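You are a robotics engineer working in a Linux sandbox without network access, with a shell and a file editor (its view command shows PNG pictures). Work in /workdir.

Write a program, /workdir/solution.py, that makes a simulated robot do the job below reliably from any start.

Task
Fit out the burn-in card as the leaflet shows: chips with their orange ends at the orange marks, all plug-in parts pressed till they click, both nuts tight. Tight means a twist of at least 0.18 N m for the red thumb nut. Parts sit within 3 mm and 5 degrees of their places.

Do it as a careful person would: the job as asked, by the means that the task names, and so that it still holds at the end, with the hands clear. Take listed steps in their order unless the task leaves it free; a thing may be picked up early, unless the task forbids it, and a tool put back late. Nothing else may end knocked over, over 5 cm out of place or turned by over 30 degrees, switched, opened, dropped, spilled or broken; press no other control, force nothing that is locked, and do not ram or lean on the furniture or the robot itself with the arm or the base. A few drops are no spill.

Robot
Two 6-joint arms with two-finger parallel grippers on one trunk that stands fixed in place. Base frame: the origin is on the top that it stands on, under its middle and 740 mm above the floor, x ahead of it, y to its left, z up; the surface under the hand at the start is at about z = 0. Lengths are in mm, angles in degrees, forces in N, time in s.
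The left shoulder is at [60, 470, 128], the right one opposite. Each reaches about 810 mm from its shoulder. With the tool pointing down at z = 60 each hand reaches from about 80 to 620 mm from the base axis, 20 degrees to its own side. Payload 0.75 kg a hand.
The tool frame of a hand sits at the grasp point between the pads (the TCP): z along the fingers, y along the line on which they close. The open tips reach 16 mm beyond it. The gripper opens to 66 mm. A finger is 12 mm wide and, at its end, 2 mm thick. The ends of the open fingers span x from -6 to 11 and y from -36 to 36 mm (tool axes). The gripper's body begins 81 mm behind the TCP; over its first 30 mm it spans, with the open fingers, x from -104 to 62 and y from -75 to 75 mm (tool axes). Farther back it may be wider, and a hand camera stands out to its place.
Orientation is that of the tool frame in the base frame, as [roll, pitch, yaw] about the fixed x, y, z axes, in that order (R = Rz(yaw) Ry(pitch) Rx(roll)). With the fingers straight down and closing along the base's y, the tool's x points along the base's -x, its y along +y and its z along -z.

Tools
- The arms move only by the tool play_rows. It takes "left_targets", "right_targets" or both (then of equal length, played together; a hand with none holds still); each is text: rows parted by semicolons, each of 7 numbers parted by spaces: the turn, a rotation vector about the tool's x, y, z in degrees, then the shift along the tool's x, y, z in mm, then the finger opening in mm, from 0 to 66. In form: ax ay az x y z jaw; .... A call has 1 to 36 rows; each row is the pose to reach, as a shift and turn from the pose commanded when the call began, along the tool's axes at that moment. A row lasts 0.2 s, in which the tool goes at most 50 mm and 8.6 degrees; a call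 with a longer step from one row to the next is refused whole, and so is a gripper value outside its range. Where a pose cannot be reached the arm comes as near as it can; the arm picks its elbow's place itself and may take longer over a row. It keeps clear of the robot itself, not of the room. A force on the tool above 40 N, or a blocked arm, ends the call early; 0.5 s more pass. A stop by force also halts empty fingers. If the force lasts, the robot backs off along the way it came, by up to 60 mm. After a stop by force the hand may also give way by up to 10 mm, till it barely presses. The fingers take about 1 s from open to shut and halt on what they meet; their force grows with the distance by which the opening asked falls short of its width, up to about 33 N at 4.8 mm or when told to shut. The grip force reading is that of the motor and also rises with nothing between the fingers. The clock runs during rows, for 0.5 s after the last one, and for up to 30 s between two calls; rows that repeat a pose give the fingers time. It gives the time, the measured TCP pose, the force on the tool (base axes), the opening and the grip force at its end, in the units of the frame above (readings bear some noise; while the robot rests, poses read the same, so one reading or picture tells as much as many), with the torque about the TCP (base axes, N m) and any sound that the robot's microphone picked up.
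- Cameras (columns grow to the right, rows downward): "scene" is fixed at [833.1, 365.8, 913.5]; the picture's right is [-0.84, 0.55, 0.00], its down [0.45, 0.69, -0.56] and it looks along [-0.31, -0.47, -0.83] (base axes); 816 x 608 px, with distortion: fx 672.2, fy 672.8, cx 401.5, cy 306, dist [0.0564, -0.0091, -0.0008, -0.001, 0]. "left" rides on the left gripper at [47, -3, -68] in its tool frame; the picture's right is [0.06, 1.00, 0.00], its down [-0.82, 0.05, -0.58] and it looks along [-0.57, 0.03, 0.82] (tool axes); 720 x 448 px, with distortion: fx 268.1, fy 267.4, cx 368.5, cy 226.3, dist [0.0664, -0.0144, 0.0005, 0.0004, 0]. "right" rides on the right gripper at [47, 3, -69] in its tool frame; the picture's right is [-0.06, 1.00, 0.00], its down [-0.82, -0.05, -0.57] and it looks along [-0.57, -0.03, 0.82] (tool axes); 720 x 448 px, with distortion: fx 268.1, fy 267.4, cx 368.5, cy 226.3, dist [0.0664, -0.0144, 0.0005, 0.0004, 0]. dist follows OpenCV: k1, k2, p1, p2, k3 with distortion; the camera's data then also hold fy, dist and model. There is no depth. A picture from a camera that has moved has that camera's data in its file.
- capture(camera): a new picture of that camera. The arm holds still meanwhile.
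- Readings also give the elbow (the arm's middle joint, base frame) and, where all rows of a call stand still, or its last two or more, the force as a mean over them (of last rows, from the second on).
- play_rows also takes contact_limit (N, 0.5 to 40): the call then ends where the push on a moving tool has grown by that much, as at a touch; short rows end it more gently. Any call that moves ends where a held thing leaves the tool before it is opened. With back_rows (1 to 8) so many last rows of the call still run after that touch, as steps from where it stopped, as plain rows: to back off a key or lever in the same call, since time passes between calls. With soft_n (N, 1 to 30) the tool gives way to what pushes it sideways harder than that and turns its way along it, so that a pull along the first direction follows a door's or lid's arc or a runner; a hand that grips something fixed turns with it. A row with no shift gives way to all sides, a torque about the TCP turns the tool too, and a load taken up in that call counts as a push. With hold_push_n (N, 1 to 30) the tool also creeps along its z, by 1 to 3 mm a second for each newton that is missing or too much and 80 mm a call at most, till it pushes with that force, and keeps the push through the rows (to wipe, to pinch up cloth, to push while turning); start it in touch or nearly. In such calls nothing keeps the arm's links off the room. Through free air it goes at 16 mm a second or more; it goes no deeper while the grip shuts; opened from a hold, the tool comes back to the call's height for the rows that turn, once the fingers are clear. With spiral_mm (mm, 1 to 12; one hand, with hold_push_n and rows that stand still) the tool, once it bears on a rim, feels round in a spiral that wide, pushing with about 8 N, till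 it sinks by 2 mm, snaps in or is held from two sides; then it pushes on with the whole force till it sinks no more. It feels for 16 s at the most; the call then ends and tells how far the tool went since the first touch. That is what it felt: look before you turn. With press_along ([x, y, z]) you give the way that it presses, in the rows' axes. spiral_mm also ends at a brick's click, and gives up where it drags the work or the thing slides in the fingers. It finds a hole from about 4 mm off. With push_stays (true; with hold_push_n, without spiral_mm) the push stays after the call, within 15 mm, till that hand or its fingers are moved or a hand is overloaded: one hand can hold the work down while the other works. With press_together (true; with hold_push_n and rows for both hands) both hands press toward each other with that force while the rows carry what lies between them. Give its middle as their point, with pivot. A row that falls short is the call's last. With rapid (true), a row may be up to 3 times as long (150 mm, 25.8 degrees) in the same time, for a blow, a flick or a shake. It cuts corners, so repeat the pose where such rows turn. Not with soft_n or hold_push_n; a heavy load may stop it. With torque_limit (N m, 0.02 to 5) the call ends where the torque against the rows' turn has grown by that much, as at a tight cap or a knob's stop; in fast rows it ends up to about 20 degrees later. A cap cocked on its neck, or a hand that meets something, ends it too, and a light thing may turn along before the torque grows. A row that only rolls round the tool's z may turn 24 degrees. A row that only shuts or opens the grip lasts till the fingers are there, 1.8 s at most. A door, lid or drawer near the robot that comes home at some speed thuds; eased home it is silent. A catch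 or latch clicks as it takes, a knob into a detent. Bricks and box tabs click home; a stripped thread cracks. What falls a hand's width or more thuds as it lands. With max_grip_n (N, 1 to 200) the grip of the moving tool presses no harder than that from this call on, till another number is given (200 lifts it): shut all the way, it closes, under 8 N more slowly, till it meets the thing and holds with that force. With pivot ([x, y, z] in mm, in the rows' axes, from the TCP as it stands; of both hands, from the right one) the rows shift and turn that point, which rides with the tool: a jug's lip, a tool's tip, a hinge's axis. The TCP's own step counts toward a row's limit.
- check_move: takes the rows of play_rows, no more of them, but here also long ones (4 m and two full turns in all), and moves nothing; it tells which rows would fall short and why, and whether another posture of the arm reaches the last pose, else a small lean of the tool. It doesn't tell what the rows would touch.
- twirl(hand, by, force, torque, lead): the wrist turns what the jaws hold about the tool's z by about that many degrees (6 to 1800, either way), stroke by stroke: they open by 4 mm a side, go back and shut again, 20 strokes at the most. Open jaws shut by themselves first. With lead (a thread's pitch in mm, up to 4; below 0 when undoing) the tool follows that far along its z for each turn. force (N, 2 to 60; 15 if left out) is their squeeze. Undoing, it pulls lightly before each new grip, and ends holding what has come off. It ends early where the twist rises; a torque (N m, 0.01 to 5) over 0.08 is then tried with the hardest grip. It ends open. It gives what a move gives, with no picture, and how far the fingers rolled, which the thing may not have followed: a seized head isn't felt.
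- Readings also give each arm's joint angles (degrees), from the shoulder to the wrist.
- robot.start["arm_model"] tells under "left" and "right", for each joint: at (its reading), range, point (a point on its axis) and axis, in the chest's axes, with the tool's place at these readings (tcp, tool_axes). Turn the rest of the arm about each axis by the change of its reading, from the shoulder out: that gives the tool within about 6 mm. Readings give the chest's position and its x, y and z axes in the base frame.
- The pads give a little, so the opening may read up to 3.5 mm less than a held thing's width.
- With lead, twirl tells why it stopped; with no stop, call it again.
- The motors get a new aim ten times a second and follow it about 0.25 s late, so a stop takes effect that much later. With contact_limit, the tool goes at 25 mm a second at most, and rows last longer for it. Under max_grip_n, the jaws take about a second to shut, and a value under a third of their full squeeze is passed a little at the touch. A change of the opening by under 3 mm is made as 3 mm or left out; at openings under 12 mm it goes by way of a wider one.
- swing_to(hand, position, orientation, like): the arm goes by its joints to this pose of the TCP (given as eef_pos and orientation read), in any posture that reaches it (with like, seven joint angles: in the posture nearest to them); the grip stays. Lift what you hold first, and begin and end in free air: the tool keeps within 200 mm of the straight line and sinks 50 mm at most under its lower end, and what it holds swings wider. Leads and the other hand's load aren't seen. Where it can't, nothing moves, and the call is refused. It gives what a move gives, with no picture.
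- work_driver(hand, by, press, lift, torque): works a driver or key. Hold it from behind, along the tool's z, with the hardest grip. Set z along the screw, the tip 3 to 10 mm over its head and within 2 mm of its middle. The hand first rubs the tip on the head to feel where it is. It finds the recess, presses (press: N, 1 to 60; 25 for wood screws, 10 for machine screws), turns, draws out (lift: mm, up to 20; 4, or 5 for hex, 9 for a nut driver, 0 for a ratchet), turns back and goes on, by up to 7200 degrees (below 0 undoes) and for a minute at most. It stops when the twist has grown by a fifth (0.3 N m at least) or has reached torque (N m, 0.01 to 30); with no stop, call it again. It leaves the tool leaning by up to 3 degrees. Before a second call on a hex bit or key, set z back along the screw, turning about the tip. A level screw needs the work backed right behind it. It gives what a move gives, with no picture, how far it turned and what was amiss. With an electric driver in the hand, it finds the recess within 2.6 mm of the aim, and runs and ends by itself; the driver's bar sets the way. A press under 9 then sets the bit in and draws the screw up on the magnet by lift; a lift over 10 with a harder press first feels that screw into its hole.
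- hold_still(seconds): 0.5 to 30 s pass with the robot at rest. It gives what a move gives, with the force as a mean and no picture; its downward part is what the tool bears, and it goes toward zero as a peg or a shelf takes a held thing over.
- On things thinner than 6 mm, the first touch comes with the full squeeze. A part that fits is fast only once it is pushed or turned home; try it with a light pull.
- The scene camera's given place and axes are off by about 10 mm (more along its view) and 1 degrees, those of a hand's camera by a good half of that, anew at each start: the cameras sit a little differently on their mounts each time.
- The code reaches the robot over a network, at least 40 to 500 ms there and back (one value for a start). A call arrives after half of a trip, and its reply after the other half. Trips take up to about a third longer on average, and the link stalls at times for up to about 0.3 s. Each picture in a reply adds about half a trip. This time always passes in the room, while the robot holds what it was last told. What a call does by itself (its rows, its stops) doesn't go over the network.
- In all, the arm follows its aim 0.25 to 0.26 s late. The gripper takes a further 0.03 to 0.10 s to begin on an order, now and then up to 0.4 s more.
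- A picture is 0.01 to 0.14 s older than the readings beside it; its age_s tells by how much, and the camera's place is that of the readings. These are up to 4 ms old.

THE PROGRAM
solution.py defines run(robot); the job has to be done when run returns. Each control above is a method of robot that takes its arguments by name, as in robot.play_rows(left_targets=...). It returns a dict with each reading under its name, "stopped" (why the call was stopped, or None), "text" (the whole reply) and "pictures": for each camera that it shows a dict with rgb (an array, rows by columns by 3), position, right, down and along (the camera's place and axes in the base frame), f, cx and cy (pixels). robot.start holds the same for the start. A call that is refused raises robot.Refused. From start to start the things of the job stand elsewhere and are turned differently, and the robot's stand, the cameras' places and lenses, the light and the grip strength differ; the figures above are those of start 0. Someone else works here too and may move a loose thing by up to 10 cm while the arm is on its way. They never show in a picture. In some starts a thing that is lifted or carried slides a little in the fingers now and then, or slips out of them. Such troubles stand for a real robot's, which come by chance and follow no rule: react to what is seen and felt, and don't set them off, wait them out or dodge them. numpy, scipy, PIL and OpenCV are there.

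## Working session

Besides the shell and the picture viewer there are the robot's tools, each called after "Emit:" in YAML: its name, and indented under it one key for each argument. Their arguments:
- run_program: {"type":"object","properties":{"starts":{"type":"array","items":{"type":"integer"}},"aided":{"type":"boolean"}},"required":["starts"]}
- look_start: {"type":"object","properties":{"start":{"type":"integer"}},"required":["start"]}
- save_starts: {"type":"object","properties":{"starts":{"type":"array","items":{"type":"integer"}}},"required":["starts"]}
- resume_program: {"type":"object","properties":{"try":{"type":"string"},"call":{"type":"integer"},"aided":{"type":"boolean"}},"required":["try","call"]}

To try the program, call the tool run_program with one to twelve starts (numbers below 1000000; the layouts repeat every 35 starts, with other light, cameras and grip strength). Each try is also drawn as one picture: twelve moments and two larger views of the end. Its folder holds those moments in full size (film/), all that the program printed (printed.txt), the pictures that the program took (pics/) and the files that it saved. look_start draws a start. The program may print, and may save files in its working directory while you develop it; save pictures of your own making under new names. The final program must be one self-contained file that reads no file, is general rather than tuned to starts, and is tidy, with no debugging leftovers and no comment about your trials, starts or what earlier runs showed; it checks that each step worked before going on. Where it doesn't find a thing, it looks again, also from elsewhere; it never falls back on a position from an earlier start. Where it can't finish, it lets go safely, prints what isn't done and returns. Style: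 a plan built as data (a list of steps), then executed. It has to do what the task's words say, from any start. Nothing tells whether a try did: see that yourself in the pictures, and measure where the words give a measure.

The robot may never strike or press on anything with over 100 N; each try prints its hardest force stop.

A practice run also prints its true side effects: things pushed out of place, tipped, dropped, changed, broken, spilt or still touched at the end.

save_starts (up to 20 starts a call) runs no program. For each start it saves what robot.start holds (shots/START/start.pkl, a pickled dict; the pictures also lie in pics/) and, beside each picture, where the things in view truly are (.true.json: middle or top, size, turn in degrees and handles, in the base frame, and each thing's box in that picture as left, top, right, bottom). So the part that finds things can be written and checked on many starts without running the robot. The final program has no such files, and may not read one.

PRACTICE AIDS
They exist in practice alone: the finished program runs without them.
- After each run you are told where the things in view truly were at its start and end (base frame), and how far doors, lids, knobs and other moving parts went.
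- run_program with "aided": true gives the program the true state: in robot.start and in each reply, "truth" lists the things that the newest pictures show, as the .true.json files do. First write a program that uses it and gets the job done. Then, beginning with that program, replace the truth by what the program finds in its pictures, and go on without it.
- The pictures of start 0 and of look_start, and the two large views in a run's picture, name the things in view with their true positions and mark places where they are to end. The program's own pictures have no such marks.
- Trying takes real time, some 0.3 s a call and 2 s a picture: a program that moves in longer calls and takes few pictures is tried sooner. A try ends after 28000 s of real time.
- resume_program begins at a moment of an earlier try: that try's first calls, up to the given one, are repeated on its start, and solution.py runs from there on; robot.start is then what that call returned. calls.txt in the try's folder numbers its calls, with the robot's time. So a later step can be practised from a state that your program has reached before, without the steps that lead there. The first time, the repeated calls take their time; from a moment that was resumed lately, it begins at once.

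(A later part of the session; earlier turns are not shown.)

```bash
cd /workdir; cat src/60_arm.py; cat src/70_planner.py
```

```text
# ---------------------------------------------------------------- moving an arm

SHOULDER = np.eye(6)[1]
CRUISE = 40.  # no hand travels lower than this, in case something has been moved into its way


class Mishap(Exception):
    """Something went wrong that a fresh look and another try may put right."""


def read_pose(reply, side):
    pose = shift(reply[f"{side}_eef_pos"])
    pose[:3, :3] = Rotation.from_euler("xyz", reply[f"{side}_orientation"], degrees=True).as_matrix()
    return pose


class Arm:
    """One arm. `q` is what its joints read and `aim` what they were last told; friction keeps the two apart."""
    STIFFNESS = np.array([72, 255, 240, 70, 70, 10.4])  # N m per radian
    LAGS = np.array([[-.17, -.2, -.9, -.17, -.2, -.17], [.17, 0, .05, .17, .2, .17]])  # falling, rising
    LEEWAY = np.array([[.3, 1, .8, .3, .4, .3], [.3, .3, .5, .3, .4, .3]])  # how far the true lags may differ
    DRIFT = np.array([1.5, 4, 3.5, 1.8, 2.3, 1.8])  # a lag beyond this in free air tells that the robot has changed the aim
    RELUCTANCE = np.array([1.5, .05, 30, .05, .05, .05])  # to use a joint for fine moves

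    def __init__(self, robot, side):
        self.robot, self.side = robot, side
        self.signs = np.array([-1, 1, 1, -1, 1, -1] if side == "left" else [1] * 6)
        self.parked = np.array([25. if side == "left" else -25., -20, 95, 0, 100, 0])
        self.shoulder = np.add(robot.start["chest position"], robot.start["arm_model"][side]["point"][1])
        mount = inv(read_pose(robot.start, side)) @ View(robot.start["pictures"][side]).pose
        self.model = Calibration(self.shoulder, mount)
        self.lags, self.jaw, self.clicked = self.LAGS.copy(), OPEN, False
        self.part = self.held_width = None
        self.shunned = []  # postures in which the step at hand has gone wrong
        self.grasped = self.hold = None  # the part's pose in the tool's frame: as it was taken, and as it was last seen
        self.read(robot.start)
        self.aim, self.aim_known = self.slack(), False

    @property
    def tool(self):
        return self.model.tool(self.q)

    def read(self, reply):
        coarse = np.delete(reply[f"{self.side}_joint angles"], 2) * self.signs
        self.q = joints_near(self.shoulder, coarse, read_pose(reply, self.side))
        self.width = reply[f"{self.side}_grip_width"]
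        self.force = np.array(reply[f"{self.side}_ft_force"])
        self.stopped = reply["stopped"]
        self.listen(reply)

    def listen(self, reply):
        """A part snaps as it goes home, and pops if it comes out again."""
        sounds = str(reply.get("heard"))
        if "snap" in sounds or "pop" in sounds:
            self.clicked = sounds.rfind("snap") > sounds.rfind("pop")

    def lag(self, q, rising):
        """How far the aim has to lead each joint. Raising the arm takes the more, the farther it reaches out."""
        load = np.sin(np.radians(np.cumsum(q[[1, 2, 4]]) + (11, 0, 0))) @ (.56, .3, .1)
        return np.where(rising, self.lags[1], self.lags[0]) - np.where(rising, .5, 2.9) * max(load, .1) * SHOULDER

    def learn_lag(self, steps):
        """Adapts to the lag that is left after a move through free air."""
        surprise = (self.aim - self.q - self.lag(self.q, steps > 0)).clip(-.5, .5) * (np.abs(steps) > .02)
        self.lags[(steps > 0).astype(int), range(6)] += (.5 + .4 * SHOULDER) * surprise
        self.lags = self.lags.clip(self.LAGS - self.LEEWAY, self.LAGS + self.LEEWAY)

    def slack(self):
        """The aim at which the arm stays where it is and pushes on nothing."""
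        return self.q + (self.lag(self.q, True) + self.lag(self.q, False)) / 2

    def regain_aim(self):
        """Rows count from the aim, so after a stop it is set outright. For free air only."""
        if not self.aim_known:
            aim = np.clip(self.aim, JOINT_LOW, JOINT_HIGH)
            pose = forward(self.shoulder, aim)
            self.read(self.robot.swing_to(
                hand=self.side, position=pose[:3, 3].tolist(), like=np.insert(aim * self.signs, 2, 0).tolist(),
                orientation=Rotation.from_matrix(pose[:3, :3]).as_euler("xyz", degrees=True).tolist()))
            self.aim, self.aim_known = aim, not self.stopped

    def play(self, aims, jaw=None, rest=0, **options):
        """Plays a row for each aim, with more put in where one would be too long, and rests for some rows."""
        self.jaw = self.jaw if jaw is None else float(np.clip(jaw, 0, OPEN))
        aims = np.vstack([self.aim, aims, *[aims[-1]] * rest])
        poses = forward(self.shoulder, aims)
        distance, angle = apart(poses[:-1], poses[1:])
        steps = np.abs(np.diff(aims, axis=0))
        turning = np.where(steps[:, :5].any(1), angle / 8.4, steps[:, 5] / 23)  # a pure roll may be faster
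        counts = np.ceil(np.maximum(distance / 49, turning)).astype(int).clip(1)
        aims = np.vstack([np.linspace(a, b, n + 1)[1:] for a, b, n in zip(aims, aims[1:], counts)])
        for chunk in np.split(aims, range(36, len(aims), 36)):
            moves = untwist(inv(forward(self.shoulder, self.aim)) @ forward(self.shoulder, chunk))
            rows = ";".join(" ".join(f"{v:.3f}" for v in (*move[3:], *move[:3], self.jaw)) for move in moves)
            self.read(self.robot.play_rows(**{f"{self.side}_targets": rows}, **options))
            self.aim = chunk[-1]
            if self.stopped:
                self.aim, self.aim_known = self.q, False
                raise Mishap(f"the {self.side} arm was stopped: {self.stopped}")

    def ease(self, aim, rows=2, rest=2):
        self.play(np.linspace(self.aim, aim, rows + 1)[1:], rest=rest)

    def grip(self, jaw, squeeze=200):
        self.play([self.aim], jaw, max_grip_n=squeeze)

    def paced(self, path, speed):
        """Rows along a path of joint angles, `speed` mm a row at most, starting and ending gently."""
        distance, angle = apart(forward(self.shoulder, path[:-1]), forward(self.shoulder, path[1:]))
        effort = np.maximum.reduce([distance / speed, angle / min(8, speed / 2), np.abs(np.diff(path, axis=0)).max(1) / 10])
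        done = np.concatenate([[0], np.cumsum(effort)])
        count = int(np.ceil(done[-1] + 1))
        pace = np.minimum(1, (np.minimum(np.arange(count), np.arange(count)[::-1]) + 1) / 2)
        marks = np.cumsum(pace) / pace.sum() * done[-1]
        return np.column_stack([np.interp(marks, done, column) for column in path.T])

    def reaches(self, q):
        return ((q > np.minimum(JOINT_LOW, self.q) - 1.5) & (q < np.maximum(JOINT_HIGH, self.q) + 1.5)).all()

    def follow(self, path, speed, jaw=None):
        """Takes the joints along a path, each aim leading by the lag that friction causes."""
        if not (np.isfinite(path).all() and self.reaches(path[-1])):
            raise Mishap(f"the {self.side} arm cannot reach that far")
        rows = self.paced(np.vstack([self.q, path]), speed)
        steps, lag, aims = np.diff(np.vstack([self.q, rows]), axis=0), self.aim - self.q, []
        for row, step in zip(rows, steps):
            kept = lag.clip(self.lag(row, False) - .3, self.lag(row, True) + .3)
            lag = np.where(np.abs(step) < .02, kept, self.lag(row, step > 0))
            aims.append(row + lag)
        self.play(aims, jaw, rest=1)
        if (np.array(apart(self.tool, self.model.tool(rows[-1]))) > (22, 6)).any():
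            self.aim, self.aim_known = self.slack(), False
            raise Mishap(f"the {self.side} arm did not get where it was sent")
        if (np.abs(self.aim - self.slack()) > self.DRIFT).any():
            self.aim, self.aim_known = self.slack(), False
            self.regain_aim()

    def glide(self, tool, speed):
        """Moves the tool in a straight line."""
        start = self.tool
        self.follow(self.model.joints(nudge(start, np.linspace(0, 1, 9)[1:, None] * offset(start, tool))), speed)

    def rise(self, height, speed=12.):
        """Lifts the tool: straight up where the arm can, else by the shoulder."""
        above = shift(0, 0, height) @ self.tool
        if within_limits(self.model.joints(above)):
            self.glide(above, speed)
        else:
            self.follow([self.q + height / self.slopes(TIP)[2, 1] * SHOULDER], speed)

    def slopes(self, point):
        """The nudge of a point of the tool for one degree of each joint, as columns."""
        return offset(self.tool @ shift(point), self.model.tool(self.q + .01 * np.eye(6)) @ shift(point)).T / .01

    def step(self, steps, rows=2):
        """Moves some joints by small angles, and leaves the aims of the others as they are."""
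        goal = self.q + steps
        self.ease(np.where(steps == 0, self.aim, goal + self.lag(goal, steps > 0)), rows)

    def trim(self, tool, point, tolerance=.25, turning=.6):
        """Sets the wrist so that lowering the shoulder will bring a point of the tool to where that pose has it.

        Wrist and shoulder are the joints that make small moves best. `turning` counts a degree of heading in mm.
        """
        weights = np.array([1, 1, 1, .15, .15, turning])
        for _ in range(5):
            slopes = weights[:, None] * self.slopes(point)
            error = weights * offset(self.tool @ shift(point), tool @ shift(point))
            steps = np.linalg.solve(slopes.T @ slopes + np.diag(self.RELUCTANCE ** 2), slopes.T @ error)
            steps *= (np.abs(steps) * np.linalg.norm(slopes, axis=0) > tolerance) * (1 - SHOULDER)
            if not steps.any():
                break
            self.step(steps)
            self.learn_lag(steps)

    def height(self, point):
        return carry(self.tool, point)[2]

    def lower(self, height, point):
        """Lowers a point of the tool by the shoulder alone, to a height or till it is held up. Gives how far it stays above."""
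        most = min(8, -.85 * self.slopes(point)[2, 1])  # close to its base, the arm is far stiffer
        owed = 0.  # after a stall it pushes on harder, since mere friction may have held it; after an overshoot, less
        while (drop := self.height(point) - height) > .9 and owed < min(most, drop ** 2):
            stage = drop / np.ceil(drop / most)
            lead = np.clip(stage + owed, .5, most + 1)
            self.step(lead / -self.slopes(point)[2, 1] * SHOULDER, 3)
            sunk = drop + height - self.height(point)
            owed = lead - sunk if sunk < stage / 3 else min(lead - sunk, 0)
        return drop

    def hang(self, height, point):
        """Brings a point of the tool to a height in free air: by the shoulder alone, and from above."""
        for leeway in (.9, .9, 1.3, 1.7, 2.1, 2.5, 3, 4):
            drop = self.height(point) - height
            if -.3 - .7 * leeway < drop < leeway and self.aim[1] - self.q[1] > self.lag(self.q, True)[1] - .2:
                break
            drop -= 0 if 0 < drop < 3 else 1.2 if drop > 0 else 3
            steps = drop / -self.slopes(point)[2, 1] * SHOULDER
            self.step(steps, int(np.ceil(abs(drop) / 6)) + 1)
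            self.learn_lag(steps)

    def approach(self, tool, point, height, jaw=None):
        """Sets the joints for a pose, except that the shoulder holds a point of the tool that high above it."""
        goal = self.model.joints(tool)
        for _ in range(3):
            if jaw in (None, self.jaw) and (np.abs(goal - self.q) < (.25, 90, .35, 2, 2, 2)).all():
                break
            steps = goal + (height + 8) / self.slopes(point)[2, 1] * SHOULDER - self.q
            self.follow([self.q + steps], 12., jaw)
            self.learn_lag(steps)
        self.hang(carry(tool, point)[2] + height, point)

    def press(self, tool, force, point, rows=3):
        """Pushes a point of the tool down with about that force, on the vertical through a pose."""
        q = self.model.joints(shift(0, 0, self.height(point) - carry(tool, point)[2]) @ tool)
        slopes = self.slopes(point)
        torques = np.degrees(-force * slopes[2]) / 1000
        self.ease(q + self.lag(q, np.linalg.solve(slopes, -np.eye(6)[2]) > 0) + np.degrees(torques / self.STIFFNESS), rows)

    def relax(self):
        """Takes the push off the tool and leaves it where it is."""
        self.ease(self.slack(), 3, 0)

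    def hand_points(self, jaw=None):
        if self.part:
            return np.vstack([finger_points(self.width), carry(self.hold, self.part.kind.rims.points), self.part.kind.solid(self.hold)])
        jaw = self.width if jaw is None else jaw
        return finger_points(max(jaw, self.width), min(jaw, self.width))

    def aversion(self, q):
        """What it costs to take postures like those that have failed."""
        return sum(1.2 * ramp(np.abs(q - failed).max(-1), 35, 15) for failed in self.shunned)

    def parks(self, q):
        return np.abs(q - self.parked).max() < 5

    def travel(self, goal, space, jaw=None, margin=14):
        """Goes to joint angles, with the shoulder raised as far as it takes to pass over everything; at need by a detour."""
        if not self.reaches(goal):
            raise Mishap(f"the {self.side} arm cannot reach that far")
        straight, lifts, points = np.linspace(self.q, goal, 41), np.arange(0, 80, 2.), self.hand_points(jaw)
        raised = straight[:, None] - lifts[:, None] * SHOULDER
        frames = self.model.frames(raised)
        able = ((raised[..., 1] >= JOINT_LOW[1]) | (lifts == 0)) & (carry(frames[-1], points)[..., 2].min(-1) > CRUISE)
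        able &= base_gap(raised) > min(15, *base_gap(straight[[0, -1]]) - 3)
        for berth in (margin, 6, 2):
            free = able & (space.clearance(frames, points, berth) > 0)
            if free.any(1).all():
                break
        else:
            if self.parks(self.q) or self.parks(goal):
                raise Mishap(f"there is no clear way for the {self.side} arm")
            self.travel(self.parked, space, jaw, margin)
            return self.travel(goal, space, jaw, margin)
        needed = lifts[free.argmax(1)]
        apart_by = np.abs(np.arange(41)[:, None] - np.arange(41)).clip(1) - 1
        lift = (needed - apart_by * np.abs(goal - self.q).max() / 60).max(1).clip(0)
        lift = np.minimum(lift, np.where(free, lifts, 0).max(1))
        path = np.vstack([straight - lift[:, None] * SHOULDER, goal])
        if not self.aim_known:
            self.follow(np.linspace(self.q, path[0] - SHOULDER, 3), 20.)
            self.regain_aim()
        self.follow(np.vstack([np.linspace(a, b, 4)[1:] for a, b in zip([self.q, *path], path)]), 32. if self.part else 45., jaw)

    def capture(self):
        """A picture from the hand's camera, at the pose that the calibration gives it."""
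        reply = self.robot.capture(camera=self.side)
        self.listen(reply)
        view = View(reply["pictures"][self.side])
        view.q, view.opening = self.q, self.width
        self.place_view(view)
        return view

    def place_view(self, view):
        tool = self.model.tool(view.q)
        view.pose, view.free = tool @ self.model.mount(), np.ones_like(view.free)
        mask_fingers(view, tool, view.opening, 4 if self.model.finger_sights else 25)

    def viewpoints(self, target, distance, slants, space, margin):
        """Joint angles from which the camera sees the target past the fingers, and its lines of sight."""
        slant, azimuth, roll = (v.ravel() for v in np.meshgrid(slants, np.arange(0, 360, 20), np.arange(0, 360, 30)))
        sights = shift(target) @ turn(2, azimuth) @ turn(1, 180 - slant) @ turn(2, roll)
        q = self.model.joints(sights @ shift(0, 0, -distance) @ inv(SIGHT))
        good = within_limits(q, 3) & (q[:, 2] > 30) & (np.abs(q[:, 3]) < 80) & (q[:, 4] > 20) & (base_gap(q) > 22)
        q, sights = q[good], sights[good]
        good = space.clearance(self.model.frames(q), self.hand_points(OPEN), margin) > 0
        return q[good], sights[good, :3, 2]


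# ---------------------------------------------------------------- choosing hands and grasps

HOVER = 42.  # how high over a part the hand stops to look
GAPE = 10.  # how much wider than a part the fingers open
REGRASP_COST = 1.
PAD = np.array([(x, 0, z) for z in range(-20, 17) for x in range(-16, 17)
                if -1.5 - .36 * (16.5 - z) < x < 8.3 + .2 * (16.5 - z)])


def upward(pose):
    """That axis of a pose which points up most."""
    axis = np.abs(pose[2, :3]).argmax()
    return pose[:3, axis] * np.sign(pose[2, axis])


def obscurity(kind, grasp):
    """How poorly the camera shows the tilt of a held part, for seeing no more than one face of it."""
    return .5 * ramp(np.abs(unit(carry(grasp, SIGHT[:3, 3]))).max(), .94, .98) * (kind is not BAR)


@dataclass
class Grasps:
    """Ways to hold a part: poses of the tool in the part's frame, the widths held, and how poor each hold is."""
    poses: np.ndarray
    widths: np.ndarray
    flaws: np.ndarray

    @staticmethod
    @functools.cache
    def of(kind):
        """A round part is held on the axis about which the wrist rolls, others by the middle of the fingertips."""
        poses, widths, flaws = [], [], []
        step, tip = (5, TIP * Z) if kind.sides > 4 else (15, TIP)
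        sideways = (0,) if kind.sides > 4 else range(-60, 61, 15) if kind is BAR else (-3, 0, 3)
        for axis in kind.closings:
            across, along = np.delete(np.eye(3), axis, 0)
            face = kind.size * (1, max(np.tan(np.pi / kind.sides), .4), 1) / 2 + 1e-6
            for way, angle, u, v in itertools.product((1, -1), range(0, 360, step), sideways, (-3, 0, 2, 6)):
                closing = way * np.eye(3)[axis]
                pose = frame(np.cross(closing, along), closing, along, u * across + v * along) @ turn(1, angle) @ shift(-tip)
                pad = carry(pose, PAD)
                pad = pad[(np.abs(pad) < face).all(1)]
                if len(pad) >= 35 and (np.abs(carry(pose, HAND_BODY)) > kind.size / 2 + 12).any(1).all():
                    poses.append(pose)
                    widths.append(kind.size[axis])
                    flaws.append(.6 * (1 - ramp(len(pad), 35, 170)) + .04 * np.linalg.norm(pad.mean(0)[:2]) + obscurity(kind, pose))
        return Grasps(np.array(poses), np.array(widths), np.array(flaws))

    @staticmethod
    def pokes(kind):
        """Poses of the shut fingertips on a part's top, with their lower corner at its middle."""
        yaw, lean = (v.ravel() for v in np.meshgrid(np.arange(0, 360, 15), np.arange(-45, 46, 5)))
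        corner = TIP - 4 * np.sign(lean)[:, None] * X
        poses = shift(0, 0, kind.solid(np.eye(4))[:, 2].max()) @ turn(2, yaw) @ turn(1, 180 + lean) @ shift(-corner)
        return Grasps(poses, 0 * yaw, .1 * np.abs(np.sin(np.radians(yaw))))


def hold_costs(arm, space, poses, grasps, care, among=True, gape=GAPE):
    """How awkward each grasp is at each pose of a part; infinite where the arm cannot take it.

    `care` tells how much a steady, upright hand matters there.
    """
    ups = np.array([upward(pose) for pose in poses])
    costs = np.full((len(poses), len(grasps.poses)), np.inf)
    closing, pointing = (np.einsum("pi,pij,gj->pg", ups, poses[:, :3, :3], grasps.poses[:, :3, axis]) for axis in (1, 2))
    for width in np.unique(grasps.widths):
        which, how = np.nonzero((np.abs(closing) < .2) & (pointing < -.45) & (grasps.widths == width) & among)
        tools = poses[which] @ grasps.poses[how]
        q = arm.model.joints(tools)
        which, how, tools, q = (column[within_limits(q, 2)] for column in (which, how, tools, q))
        above = arm.model.joints(shift(HOVER * ups[which]) @ tools)
        gap = np.minimum(base_gap(q), base_gap(above))
        good = within_limits(above, 2) & (np.abs(q - above).max(1) < 40) & (gap > 0)
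        which, how, q, above, gap = (column[good] for column in (which, how, q, above, gap))
        frames, fingers = arm.model.frames(q), finger_points(min(width + gape, OPEN), width)
        room = space.clearance(frames, fingers, 2)
        strain = (ramp(np.minimum(q[:, 4], above[:, 4]), 30, 8) + ramp(np.minimum(q[:, 2], above[:, 2]), 30, 20)
                  + .5 * ramp(np.abs(q[:, 3]), 60, 150) + .2 * ramp(np.abs(q[:, 5]), 90, 170) + 3 * ramp(gap, 20, 5))
        lean, slant = (np.degrees(np.arccos(np.clip(-frames[-1][:, 2, :3] @ way, -1, 1))) for way in (Z, unit(Z - .58 * X)))
        cramped = space.above(carry(frames[-1], fingers), 5) < -3
        middles, eyes = poses[which, :3, 3], (frames[-1] @ SIGHT)[:, :3, 3]
        hidden = space.above(middles[:, None] + np.linspace(.2, 1, 9)[:, None] * (eyes - middles)[:, None], 2) < 0
        unsteady = (lean / 45) ** 2 + (q[:, 3] / 90) ** 2 + 2.5 * stretch(q) + .6 * hidden
        awkward = .4 * cramped + .6 * strain + care * unsteady + .1 * (slant / 45) ** 2 + arm.aversion(q)
        costs[which, how] = np.where(room > 0, awkward, np.inf)
    return costs + grasps.flaws / 2


def resting_poses(kind, spots, rests):
    """The poses in which a part may be set down at each spot, given the ways in which it is to lie."""
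    yaws = np.arange(0, 180, 5) if kind is BAR else np.arange(0, 360, 30)
    ways = kind.set_on((turn(2, yaws)[:, None] @ rests).reshape(-1, 4, 4), 0)
    return (shift(spots)[:, None] @ ways).reshape(-1, 4, 4)


@dataclass
class Move:
    """One carry of a part: the grasp in its frame, and the pose that it is brought to."""
    arm: Arm
    grasp: np.ndarray
    width: float
    cost: float
    place: np.ndarray = None
    final: bool = False
    gape: float = GAPE
    skew: tuple = (0,) * 6  # the fingers meet the part as if it were twisted by this


def plan_move(arms, space, part, goals, places, care):
    """The first carry of the cheapest series that brings a part to one of the goals, or None.

    The part may be set down at `places` on its way, to be taken anew by the same hand or the other.
    """
    kind, grasps = part.kind, Grasps.of(part.kind)
    count = len(grasps.poses)

    def costs(poses, weight=.25, among=np.ones(2 * count, bool), gape=GAPE):
        return np.hstack([hold_costs(arm, space, poses, grasps, weight, among[k * count:][:count], gape)
                          for k, arm in enumerate(arms)]).astype(np.float32)

    def move(state, place, final, cost):
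        twin = kind.equals[starts[:, state].argmin()]
        return Move(arms[state // count], twin @ grasps.poses[state % count], grasps.widths[state % count],
                    cost, place @ inv(twin), final)

    starts, ends = costs(part.pose @ kind.equals), costs(goals, care)
    if np.isinf(ends).all():  # the fingers may then brush a neighbour as they open
        ends = costs(goals, care, gape=GAPE / 2)
    first, last = starts.min(0), ends.min(0)
    state = (first + last).argmin()
    best = move(state, goals[ends[:, state].argmin()], True, (first + last)[state])
    useful = np.isfinite(first) | np.isfinite(last)
    handy = np.tile(grasps.flaws < np.median(grasps.flaws), 2)
    table = np.full((len(places), 2 * count), np.inf, np.float32)
    for regrasps, among in ((1, useful), (6, handy & ~useful)):
        if not len(places) or best.cost <= first.min() + last.min() + min(regrasps, 2) * REGRASP_COST + .6:
            break
        table = np.minimum(table, np.vstack([costs(some, among=among) for some in np.split(places, range(36, len(places), 36))]))
        onward = last
        for _ in range(regrasps):
            onward = table + (table + np.minimum(last, onward.reshape(-1, 2 * count).min(0))).min(1, keepdims=True) + REGRASP_COST
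        totals = first + onward
        place, state = np.unravel_index(totals.argmin(), totals.shape)
        if totals[place, state] < best.cost:
            best = move(state, places[place], False, totals[place, state])
    return best if np.isfinite(best.cost) else None


def plan_prying(arms, space, part):
    """A way to lift a part that the fingers cannot meet squarely and with room to spare, or None."""
    grasps, moves = Grasps.of(part.kind), []
    tips = TIP - 3 * Z + (grasps.widths[:, None, None] / 2 - 3) * np.array([Y, -Y])
    for angle in (0, 10, 20, 30)[:1 if part.kind is BAR else None]:
        skews, gape = np.unique(np.pad(angle * unit(steps_around(1)[1:]), ((0, 0), (3, 0))), axis=0), 6 + .45 * angle
        touching = (np.abs(carry(twist(skews)[:, None] @ grasps.poses, tips)) < part.kind.size / 2).all((2, 3))
        for arm in arms:
            costs = hold_costs(arm, space, part.pose @ twist(skews), grasps, .25, touching, gape) + angle / 20
            skew, how = np.unravel_index(costs.argmin(), costs.shape)
            moves.append(Move(arm, grasps.poses[how], grasps.widths[how], costs[skew, how], gape=gape, skew=skews[skew]))
    best = min(moves, key=lambda move: move.cost)
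    return best if np.isfinite(best.cost) else None
```

```bash
cd /workdir; cat src/40_card.py src/42_parts.py; cat src/82_looking.py
```

```text
# ---------------------------------------------------------------- the card

BOARD_Z = 23.6
BOARD_SIZE = (185., 264.5)
CARD_SIZE = (190., 270., BOARD_Z)
STUD_TOP = 92.
STUDS = {"S1": (-55., -118.), "S2": (-55., 118.)}
CHANNELS = (-75., -25., 25., 75.)
MARK = (-30.3, 5.5, 30.5)  # the orange mark of each channel: x, length, width
# Sockets by name: middle (x, y), outer size (x, y) and height, in the card's frame.
SOCKETS = {
    **{f"U{k + 1}": (-55., y, 42., 34., 5.7) for k, y in enumerate(CHANNELS)},
    **{f"R{k + 1}": (8., y, 36., 26., 8.6) for k, y in enumerate(CHANNELS)},
    "F1": (64., -100., 21., 32., 8.6), "F2": (64., -58., 21., 32., 8.6),
    "J1": (64., -8., 32., 21., 8.6), "J2": (64., 34., 32., 21., 8.6),
    "K1": (64., 94., 30., 38., 8.6),
}
WHITE, BLACK, ORANGE, GREEN = (.5, 0, .5), (0, -1, 0), (1, -.5, -.5), (-1, 1, 0)


def rectangle(x, y, z, length, width, counts, tint):
    """The four sides of a level rectangle, each as (outward, middle, edges)."""
    for outward, count in zip((X, -X, Y, -Y), counts):
        middle = np.array([x, y, z]) + outward * (length / 2, width / 2, 0)
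        half = np.cross(Z, outward) * (length / 2, width / 2, 0)
        yield outward, middle, Edges.line(middle - half, middle + half, outward, count, tint)


def card_outline():
    """All edges of the card, and for each point on which side of its wall the eye has to be (0: any)."""
    pieces = []
    for name, (x, y, length, width, height) in SOCKETS.items():
        black = name.startswith("U")
        top = rectangle(x, y, BOARD_Z + height, length, width, [4] * 4, BLACK if black else WHITE)
        pieces += [(e, -1 if black else 0) for _, _, e in top]
        if black:
            pieces += [(e, 1) for _, _, e in rectangle(x, y, BOARD_Z, length, width, [4] * 4, BLACK)]
            pieces += [(e, 0) for _, _, e in rectangle(MARK[0], y, BOARD_Z, *MARK[1:], [3, 0, 1, 1], ORANGE)]
    pieces += [(e, 0) for _, _, e in rectangle(0, 0, BOARD_Z, *BOARD_SIZE, [24, 24, 18, 18], GREEN)]
    return Edges.join([e for e, _ in pieces]), np.concatenate([np.full(len(e.points), s) for e, s in pieces])


CARD_EDGES, CARD_EDGE_SIDES = card_outline()


def card_edges(eye):
    return CARD_EDGES.only(CARD_EDGE_SIDES * ((eye - CARD_EDGES.points) * CARD_EDGES.outward).sum(1) >= 0)



# ---------------------------------------------------------------- the parts

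TURNS = np.array([frame(x, y, np.cross(x, y)) for x, y in itertools.product(np.vstack([np.eye(3), -np.eye(3)]), repeat=2)
                  if x @ y == 0])


def block(pose, size):
    return carry(pose, CORNERS * size)


@dataclass(eq=False)
class Kind:
    """A kind of part: a prism about its z, which points up once it is fitted."""
    name: str
    colour: str
    size: tuple
    count: int
    sides: int = 4
    bevel: float = .35
    marks: tuple = ()  # level patches: x, y, z, length, width, colour
    holes: tuple = ()  # through holes along z: x, diameter
    hub: float = 0.  # how far a collar stands out below
    fins: int = 0  # plates across x, whose tips are all there is of the top
    label: tuple = None  # what tells the top from the other faces: length, width, and its ink
    shade: float = None  # tells drab kinds apart: the log of their brightness against the ground
    clarity: float = 1.  # how well it stands out in pictures
    halves: int = 2  # in how many turns about z it fits its place
    flips: bool = False  # whether it also fits upside down
    closings: tuple = (0, 1, 2)  # the axes along which fingers can close on it

    def __post_init__(self):
        self.size = np.array(self.size, float)
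        angles = np.arange(self.sides) * 360 / self.sides
        normals = carry(turn(2, angles), [X])[:, 0]
        ring = carry(turn(2, angles + 180 / self.sides), [X])[:, 0] / np.cos(np.pi / self.sides)
        tops, feet = ((ring + way * Z) * (self.size - self.bevel) / 2 for way in (1, -1))
        self.corners = np.vstack([tops, feet])
        lines = [line for k in range(self.sides) for line in (
            (tops[k - 1], tops[k], Z, normals[k]), (feet[k - 1], feet[k], -Z, normals[k]),
            (feet[k], tops[k], normals[k], normals[(k + 1) % self.sides]))]
        counts = [int(np.clip(np.linalg.norm(b - a) / 3.5, 2, 30)) for a, b, _, _ in lines]
        combs = [self.fins > 0 and m[2] > .5 and abs(n[1]) > .5 for _, _, m, n in lines]
        counts = np.where(combs, self.fins, counts)
        self.rims = Edges.join([Edges.line(a, b, m + n, count, trim=1.06 if comb else .85)
                                for (a, b, m, n), count, comb in zip(lines, counts, combs)])
        self.rim_faces = np.repeat([line[2:] for line in lines], counts, 0)
        self.details = [(1, edges) for x, y, z, length, width, _ in self.marks
                        for _, _, edges in rectangle(x, y, z, length, width, [3] * 4, (0, 0, 0))]
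        ring = carry(turn(2, np.arange(0, 360, 30)), [X])[:, 0]
        self.details += [(way, Edges((x, 0, z) + diameter / 2 * ring, np.cross(Z, ring), ring, 0 * ring))
                         for x, diameter in self.holes for way, z in ((1, self.size[2] / 2), (-1, self.foot))]
        self.skin = np.vstack([self.rims.points[::2], self.solid(np.eye(4))])
        # Turns that leave the outline nearly as it is, and those after which the part fits its place just as well.
        self.lookalikes = TURNS[np.abs(np.abs(TURNS[:, :3, :3]) @ self.size - self.size).max(1) < 4.5]
        self.equals = turn(2, np.arange(self.halves) * 360 / self.halves)
        if self.flips:
            self.equals = np.vstack([self.equals, self.equals @ turn(0, 180)])

    def facing(self, eyes):
        """For each rim point, the cosines under which its two faces are seen."""
        return (unit(eyes[..., None, :] - self.rims.points)[..., None, :] * self.rim_faces).sum(-1)

    def silhouette(self, eye):
        facing = self.facing(eye)
        edges = self.rims.only(facing.prod(1) < 0)
        edges.tint = np.full_like(edges.tint, 1 / 3)
        return edges

    def edges(self, eye):
        facing = self.facing(eye)
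        creases = (facing.min(1) > .25) & (np.abs((self.rim_faces[:, 0] * self.rim_faces[:, 1]).sum(1)) < .1)
        end_on = np.abs((unit(eye - self.rims.points) * self.rims.along).sum(1)) > .94
        seen = [self.rims.only(((facing.prod(1) < 0) | creases) & ~end_on)]
        return Edges.join(seen + [e for way, e in self.details if way * unit(eye - e.points[0])[2] > .3])

    def rests(self):
        """The distinct ways to lie on a level top, as turns."""
        ways = []
        for way in TURNS:
            twins = self.lookalikes if self.label else self.equals
            if not any(np.allclose((way @ twin)[2, :3], old[2, :3]) for twin in twins for old in ways):
                ways.append(way)
        return np.array(ways)

    def tops(self):
        """The turns between which only a look at the top can decide."""
        if self.marks:
            return self.lookalikes
        return np.array(list({tuple(np.round(way[:3, 2])): way for way in self.lookalikes}.values()))

    @property
    def squat(self):
        """Whether it lies best the way that it is fitted."""
        return self.size[2] < self.size[:2].min()

    @property
    def foot(self):
        return -self.size[2] / 2 - self.hub

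    def solid(self, pose):
        patches = [(0, 0, self.foot, *self.size[:2] / 2)] + [mark[:5] for mark in self.marks]
        patches = [block(pose @ shift(x, y, z), (length, width, 0)) for x, y, z, length, width in patches]
        return np.concatenate([carry(pose, self.corners), *patches], -2)

    def set_on(self, poses, height):
        """The poses, raised or lowered till the part's lowest point is at that height."""
        return shift((height - self.solid(poses)[..., 2].min(-1))[..., None] * Z) @ poses


# Inks: the colours that they add, and a window (across, along; in half millimetres) that their strokes never fill.
DARK_INK, PALE_INK = ((-.6, -.4, 0), (3, 15)), ((.5, .5, 0), (3, 15))
GOLD, FIN_TIPS = ((.2, .2, -.4), (15, 3)), ((.2, .2, 0), (15, 15))
CHIP = Kind("chip", "chip", (34, 25.5, 12.6), 4, bevel=0, halves=1,
            marks=((-2.27, 0, 8.5, 18.1, 18.1, "dark"), (13.65, 0, 6.3, 6.7, 25.5, "orange")))
SINK = Kind("heat sink", "drab", (44, 35.8, 28.4), 4, bevel=0, fins=10, label=(36, 26, FIN_TIPS), shade=-1.3, clarity=.9)
BAR = Kind("clamp bar", "drab", (262, 20, 10), 1, bevel=0, holes=((-118, 10), (118, 10)), shade=.15, clarity=.65, flips=True, closings=(1,))
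NUT = Kind("thumb nut", "red", (29, 29, 12), 2, sides=12, bevel=0, holes=((0, 8.5),), hub=4., halves=12, closings=(0,))
YELLOW_LOAD = Kind("yellow load module", "yellow", (28, 18, 28), 1, label=(5, 12, DARK_INK))
RED_LOAD = Kind("red load module", "red", (28, 18, 28), 1, label=(5, 12, PALE_INK))
WHITE_LOAD = Kind("white load module", "drab", (28, 18, 28), 1, label=(5, 12, DARK_INK), shade=.22, clarity=.85)
BLUE_LOAD = Kind("blue load module", "blue", (28, 18, 28), 1, label=(5, 12, PALE_INK))
FUSE = Kind("fuse holder", "orange", (24, 13, 26), 2, label=(15, 6, DARK_INK))
RELAY = Kind("relay", "drab", (30, 22, 34), 1, label=(20, 7, DARK_INK), shade=0.)
PLUG = Kind("shorting plug", "drab", (24, 13, 26), 2, label=(17, 4, GOLD), shade=-1.)
KINDS = [BAR, CHIP, SINK, NUT, YELLOW_LOAD, RED_LOAD, WHITE_LOAD, BLUE_LOAD, FUSE, RELAY, PLUG]


@dataclass(eq=False)
class Part:
    """A part that has been found. Till it is `oriented`, any lookalike of its pose may be the true one."""
    kind: Kind
    pose: np.ndarray
    oriented: bool = False
    site: str = None  # where on the card it has been fitted
    seat: np.ndarray = None  # and its pose there, in the card's frame
    turned: float = 0.  # how far a nut has been run down

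    def solid(self):
        return self.kind.solid(self.pose)

    def core(self):
        """Points along the part's middle line."""
        length = self.kind.size[0] - self.kind.size[1]
        return carry(self.pose, np.linspace(-length / 2, length / 2, 1 + int(length / 5))[:, None] * X)

    def may_hide(self, other, eye):
        nearer = np.linalg.norm(self.pose[:3, 3] - eye) < np.linalg.norm(other.pose[:3, 3] - eye)
        return nearer and self.solid()[:, 2].max() > other.solid()[:, 2].min() + 4

    def overlaps(self, other):
        return any((np.abs(carry(inv(one.pose), two.core())) < one.kind.size / 2 + two.kind.size.min() / 5).all(1).any()
                   for one, two in ((self, other), (other, self)))


# ---------------------------------------------------------------- looking for parts

PLAUSIBLE, CONVINCING = .5, .62  # merits
LABEL_CONTRAST = .04
SHARP = .7  # pixels a millimetre that it takes to tell a plain face from a labelled one


def look_at(bench, target, distance, rate):
    """Takes a picture of a point, along the line of sight that `rate` likes best among the free ones."""
    space, options = bench.space(), []
    for arm, farther in itertools.product(bench.arms.values(), (0, 50, 120)):
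        q, sights = arm.viewpoints(target, distance + farther, (0, 15, 30, 45, 55), space, 16)
        if len(q):
            hidden = space.above(target - sights[:, None] * np.arange(35, distance, 8)[:, None], 0) < 0
            scores = rate(sights) - hidden - arm.aversion(q) - np.abs(q - arm.q).max(1) / 700 - farther / 200 - .2 * (arm is not bench.active)
            options.append((scores.max(), arm, q[scores.argmax()]))
    if not options:
        raise Mishap("no hand can bring its camera there")
    _, arm, q = max(options, key=lambda option: option[0])
    bench.use(arm.side).travel(q, space, OPEN)
    return arm.capture()


def look_anew(bench, target, distance, views, faces=np.zeros((0, 3))):
    """Adds a picture of a point from another side, which shows as many faces with these normals as it can."""
    def rate(sights):
        stale = sum(ramp(sights @ unit(target - old.eye), .6, 1) for old in views)
        return ramp(-sights @ faces.T, .25, .65).sum(1) - (1 if views else 4) * np.abs(sights[:, 2] + .83) - stale

    views.append(look_at(bench, target, distance, rate))


def refit(bench, part, views):
    """Fits a part to pictures: from where it is thought to be, and from scratch unless that is beyond doubt. Gives the merit."""
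    kind, space = part.kind, bench.space(part)
    views = [bench.unobstructed(view, part) for view in views]
    pose = fit_part(views, kind, part.pose, [4, 4, 2, 3, 3, 6], (8, 5, 3, 2)).pose
    pose = fit_part(views, kind, slide_bar(views, pose, 60) if kind is BAR else pose, [3, 3, 2, 3, 3, 4]).pose
    score = merit(views, kind, pose) - doubt(kind, pose, space)
    if kind is not BAR and not (part.oriented and score > CONVINCING):
        rival, elsewhere = locate(views, kind, part.pose[:3, 3], space, bench.seats(kind))
        if rival > score + .02:
            score, pose, part.oriented = rival, elsewhere, False
    if pose is not None and (np.linalg.norm(bench.seats(kind)[:, :3, 3] - pose[:3, 3], axis=1) < 12).any():
        score += .1  # a socket hides some of the part, and blends with the rest
    LOG.append(dict(tag="refit", kind=kind.name, was=part.pose, pose=pose, score=float(score), count=len(views), tilt=0. if pose is None else float(np.degrees(np.arccos(min(1, upward(pose)[2]))))))
    part.pose = pose if score > PLAUSIBLE else part.pose
    return score


def confirm(bench, part, views):
    """Measures a part from close by, adding to the pictures till they leave no doubt. Tells whether it is there."""
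    if part.kind is BAR:
        for _ in range(2):
            ends = carry(part.pose, [-100 * X, 100 * X])
            views[:] = [look_at(bench, end, 170, lambda sights: -4 * sights[:, 2]) for end in ends]
            score = refit(bench, part, views)
            if np.linalg.norm(ends.mean(0) - part.pose[:3, 3]) < 25:
                break
        return score > PLAUSIBLE
    for count, enough in enumerate((CONVINCING, CONVINCING, PLAUSIBLE)):
        look_anew(bench, part.pose[:3, 3], 135, views)
        if count or part.oriented:
            score = refit(bench, part, views)
            if score > enough and (count or part.oriented and upward(part.pose)[2] > LEVEL):
                return True
            if count and score < PLAUSIBLE / 2:
                break
    return False


def orient(bench, part, views):
    """Looks at a part from more sides till it is clear which face is its top. Tells whether it has become clear."""
    kind, tops = part.kind, part.kind.tops()
    while not part.oriented and (kind.label or kind.marks):
        bare = [bench.unobstructed(view, part) for view in views]
        poses = [fit_edges([view], kind.edges, part.pose, (1.5, 1.5, 1, .5, .5, 1), (3, 2), least=4.).pose for view in bare]
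        sharpness, contrast = np.array([max(label_contrast(view, kind, pose @ top) for view, pose in zip(bare, poses))
                                        for top in tops]).T
        LOG.append(dict(tag="label", kind=kind.name, sharpness=sharpness.copy(), contrast=contrast.copy()))
        unseen, normals = sharpness < SHARP, (part.pose @ tops)[:, :3, 2]
        sideways = unseen & (normals[:, 2] > -.7)
        part.oriented = (contrast * ~unseen).max() > LABEL_CONTRAST
        if part.oriented or not sideways.any() or len(views) > 3 + unseen.sum():
            top = tops[np.argmax(contrast * ~unseen if part.oriented else unseen)]
            part.pose = fit_part(bare, kind, part.pose @ top, [2, 2, 2, 2, 2, 2]).pose
            return part.oriented or unseen.sum() == 1 or (unseen.any() and not sideways.any())
        look_anew(bench, part.pose[:3, 3], 135, views, normals[sideways])
    part.oriented = part.oriented or kind is BAR or part.pose[2, 2] > LEVEL
    return True


def inspect(bench, part):
    """Makes sure of where a part lies and, as far as it can, of how. Tells whether its top is known."""
    views = []
    if not confirm(bench, part, views):
        bench.forget(part)
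        raise Mishap(f"the {part.kind.name} is not where it was")
    check_neighbours(bench, views[-1], part)
    known = orient(bench, part, views)
    part.pose = bench.at_rest(part.kind, part.pose)
    return known


def candidates(bench, views, kinds):
    """Parts of some kinds, all of one colour, that the pictures may show; each with its merit."""
    space, tried = bench.space(), []
    for seat in bench.seats(BAR)[:BAR in kinds]:  # there it would blend with the heat sinks
        if (score := merit(showing(views, seat[:3, 3], 3), BAR, seat)) > .8 * PLAUSIBLE:
            yield score, Part(BAR, seat)
    for view in views:
        for point in seeds(bench.unexplained(view), kinds[0].colour, bench.floor):
            ray = unit(point - view.eye)
            if not bench.on_table(point) or any(np.linalg.norm(np.cross(old - point, ray)) < reach for old, reach in tried):
                continue
            tried.append((point, 7))
            for kind in kinds:
                clear = [bench.unobstructed(one, Part(kind, shift(point))) for one in views]
                score, pose = locate_bar(clear, point) if kind is BAR else locate(clear, kind, point, space, bench.seats(kind))
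                LOG.append(dict(tag="cand", kind=kind.name, point=point, score=score, pose=pose))
                if score > .8 * PLAUSIBLE:
                    tried += [(spot, 20 if score > CONVINCING else 8) for spot in Part(kind, pose).core()]
                    yield score - .1 * (len(showing(views, point, 2)) == 1), Part(kind, pose)


def recognise(bench, views):
    """Adds the missing parts that the pictures show, the most convincing and largest first. Doubtful ones get a closer look."""
    groups = [[kind for kind in bench.missing() if kind is BAR]]
    groups += [[kind for kind in bench.missing() if kind.colour == colour and kind is not BAR]
               for colour in dict.fromkeys(kind.colour for kind in KINDS)]
    found = [candidate for kinds in groups if kinds for candidate in candidates(bench, views, kinds)]
    refuted = []
    for score, part in sorted(found, key=lambda item: -item[0] - .06 * np.log(item[1].kind.size.prod())):
        rivals = bench.parts + [other for other in refuted if other.kind is part.kind]
        if part.kind in bench.missing() and len(refuted) < 8 and not any(part.overlaps(other) for other in rivals):
            bench.parts.append(part)
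            if (score < CONVINCING or part.kind is BAR) and not confirm(bench, part, []):
                refuted.append(bench.parts.pop())
            LOG.append(dict(tag="note", what="found", kind=part.kind.name, at=part.pose[:3, 3], score=100 * float(score), kept=part in bench.parts))


def survey(bench):
    """Looks over each tray quarter by quarter, and measures it. Gives the pictures."""
    views = []
    for k, (tray, _) in enumerate(bench.trays):
        for x, y in ((-70, -70), (80, -70), (80, 70), (-70, 70)):
            towards = unit(-tray[:3, :2] @ (x, y) / 250 - Z)
            views.append(look_at(bench, carry(tray, (x, y, 10)), 250, lambda sights: 3 * sights @ towards))
        hits, pose, size = fit_tray(views[-4:], tray, (30, 20, 12, 8, 4))
        if hits > 100:
            bench.trays[k] = pose, size
    return views


def blobs(bench, view):
    """Points at which a picture shows the colour of a missing part, likeliest first."""
    view = bench.unexplained(view)
    found = [[point for point in seeds(view, colour, bench.floor) if bench.on_table(point)]
             for colour in dict.fromkeys(kind.colour for kind in bench.missing())]
    return [point for rank in itertools.zip_longest(*found) for point in rank if point is not None]


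def hiding_places(bench):
    """Where to look for missing parts: where one was lost, where the scene camera sees its colour, and all around the card."""
    yield from bench.lost
    bench.use(None)
    yield from blobs(bench, bench.scene())[:8]
    yield from filter(bench.on_table, bench.card[:3, 3] + steps_around(140, (1, 3, 0)))


def search(bench):
    """Looks about till no part is missing."""
    looked, places = [], hiding_places(bench)
    while bench.missing() and (target := next(places, None)) is not None:
        target = target * (1, 1, 0) + (bench.floor(target) + 15) * Z
        if all(np.linalg.norm(target - old) > 50 for old in looked):
            looked.append(target)
            views = [look_at(bench, target, 230, lambda sights: -2 * sights[:, 2])]
            while len(views) < 3 and blobs(bench, views[0]):
                look_anew(bench, target, 230, views)
            recognise(bench, views)
    bench.lost = []


def measure(bench, part, view, spread=(1.5, 1.5, 1, .5, .5, 2)):
    """The pose of a known part by one picture, or None where it is not there."""
    view = bench.unobstructed(view, part)
    fits = [fit_part([view], part.kind, part.pose, spread, (8, 5, 3, 2)),
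            fit_edges([view], part.kind.edges, part.pose, spread, (4, 3, 2, 2), least=4.)]
    fit = max(fits, key=lambda fit: fit.hits)
    colours = agreement(view, part.kind, fit.pose)
    LOG.append(dict(tag="measure", kind=part.kind.name, was=part.pose, pose=fit.pose, hits=[(f.hits, f.seen) for f in fits], agree=colours or 0))
    if fit.seen < 10:
        return part.pose
    coloured = colours is None or colours > .42 * part.kind.clarity
    return fit.pose if fit.share > (.45 if coloured else .68) else None


def check_neighbours(bench, view, part):
    """Makes sure that the other loose parts which a picture should show well are still there."""
    for other in [other for other in bench.parts if other is not part and not other.site and other.kind is not BAR]:
        clear, middle = bench.unobstructed(view, other), other.pose[:3, 3]
        if match(clear, other.kind, other.pose[None])[1][0] > .8 and np.linalg.norm(middle - view.eye) < 230:
            if measure(bench, other, view, (3, 3, 2, 1, 1, 4)) is None:
                other.oriented = False
                if locate([clear], other.kind, middle, bench.space(other), bench.seats(other.kind))[0] < PLAUSIBLE:
                    bench.forget(other)
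    if bench.lost:
        raise Mishap("a part is not where it was")
```

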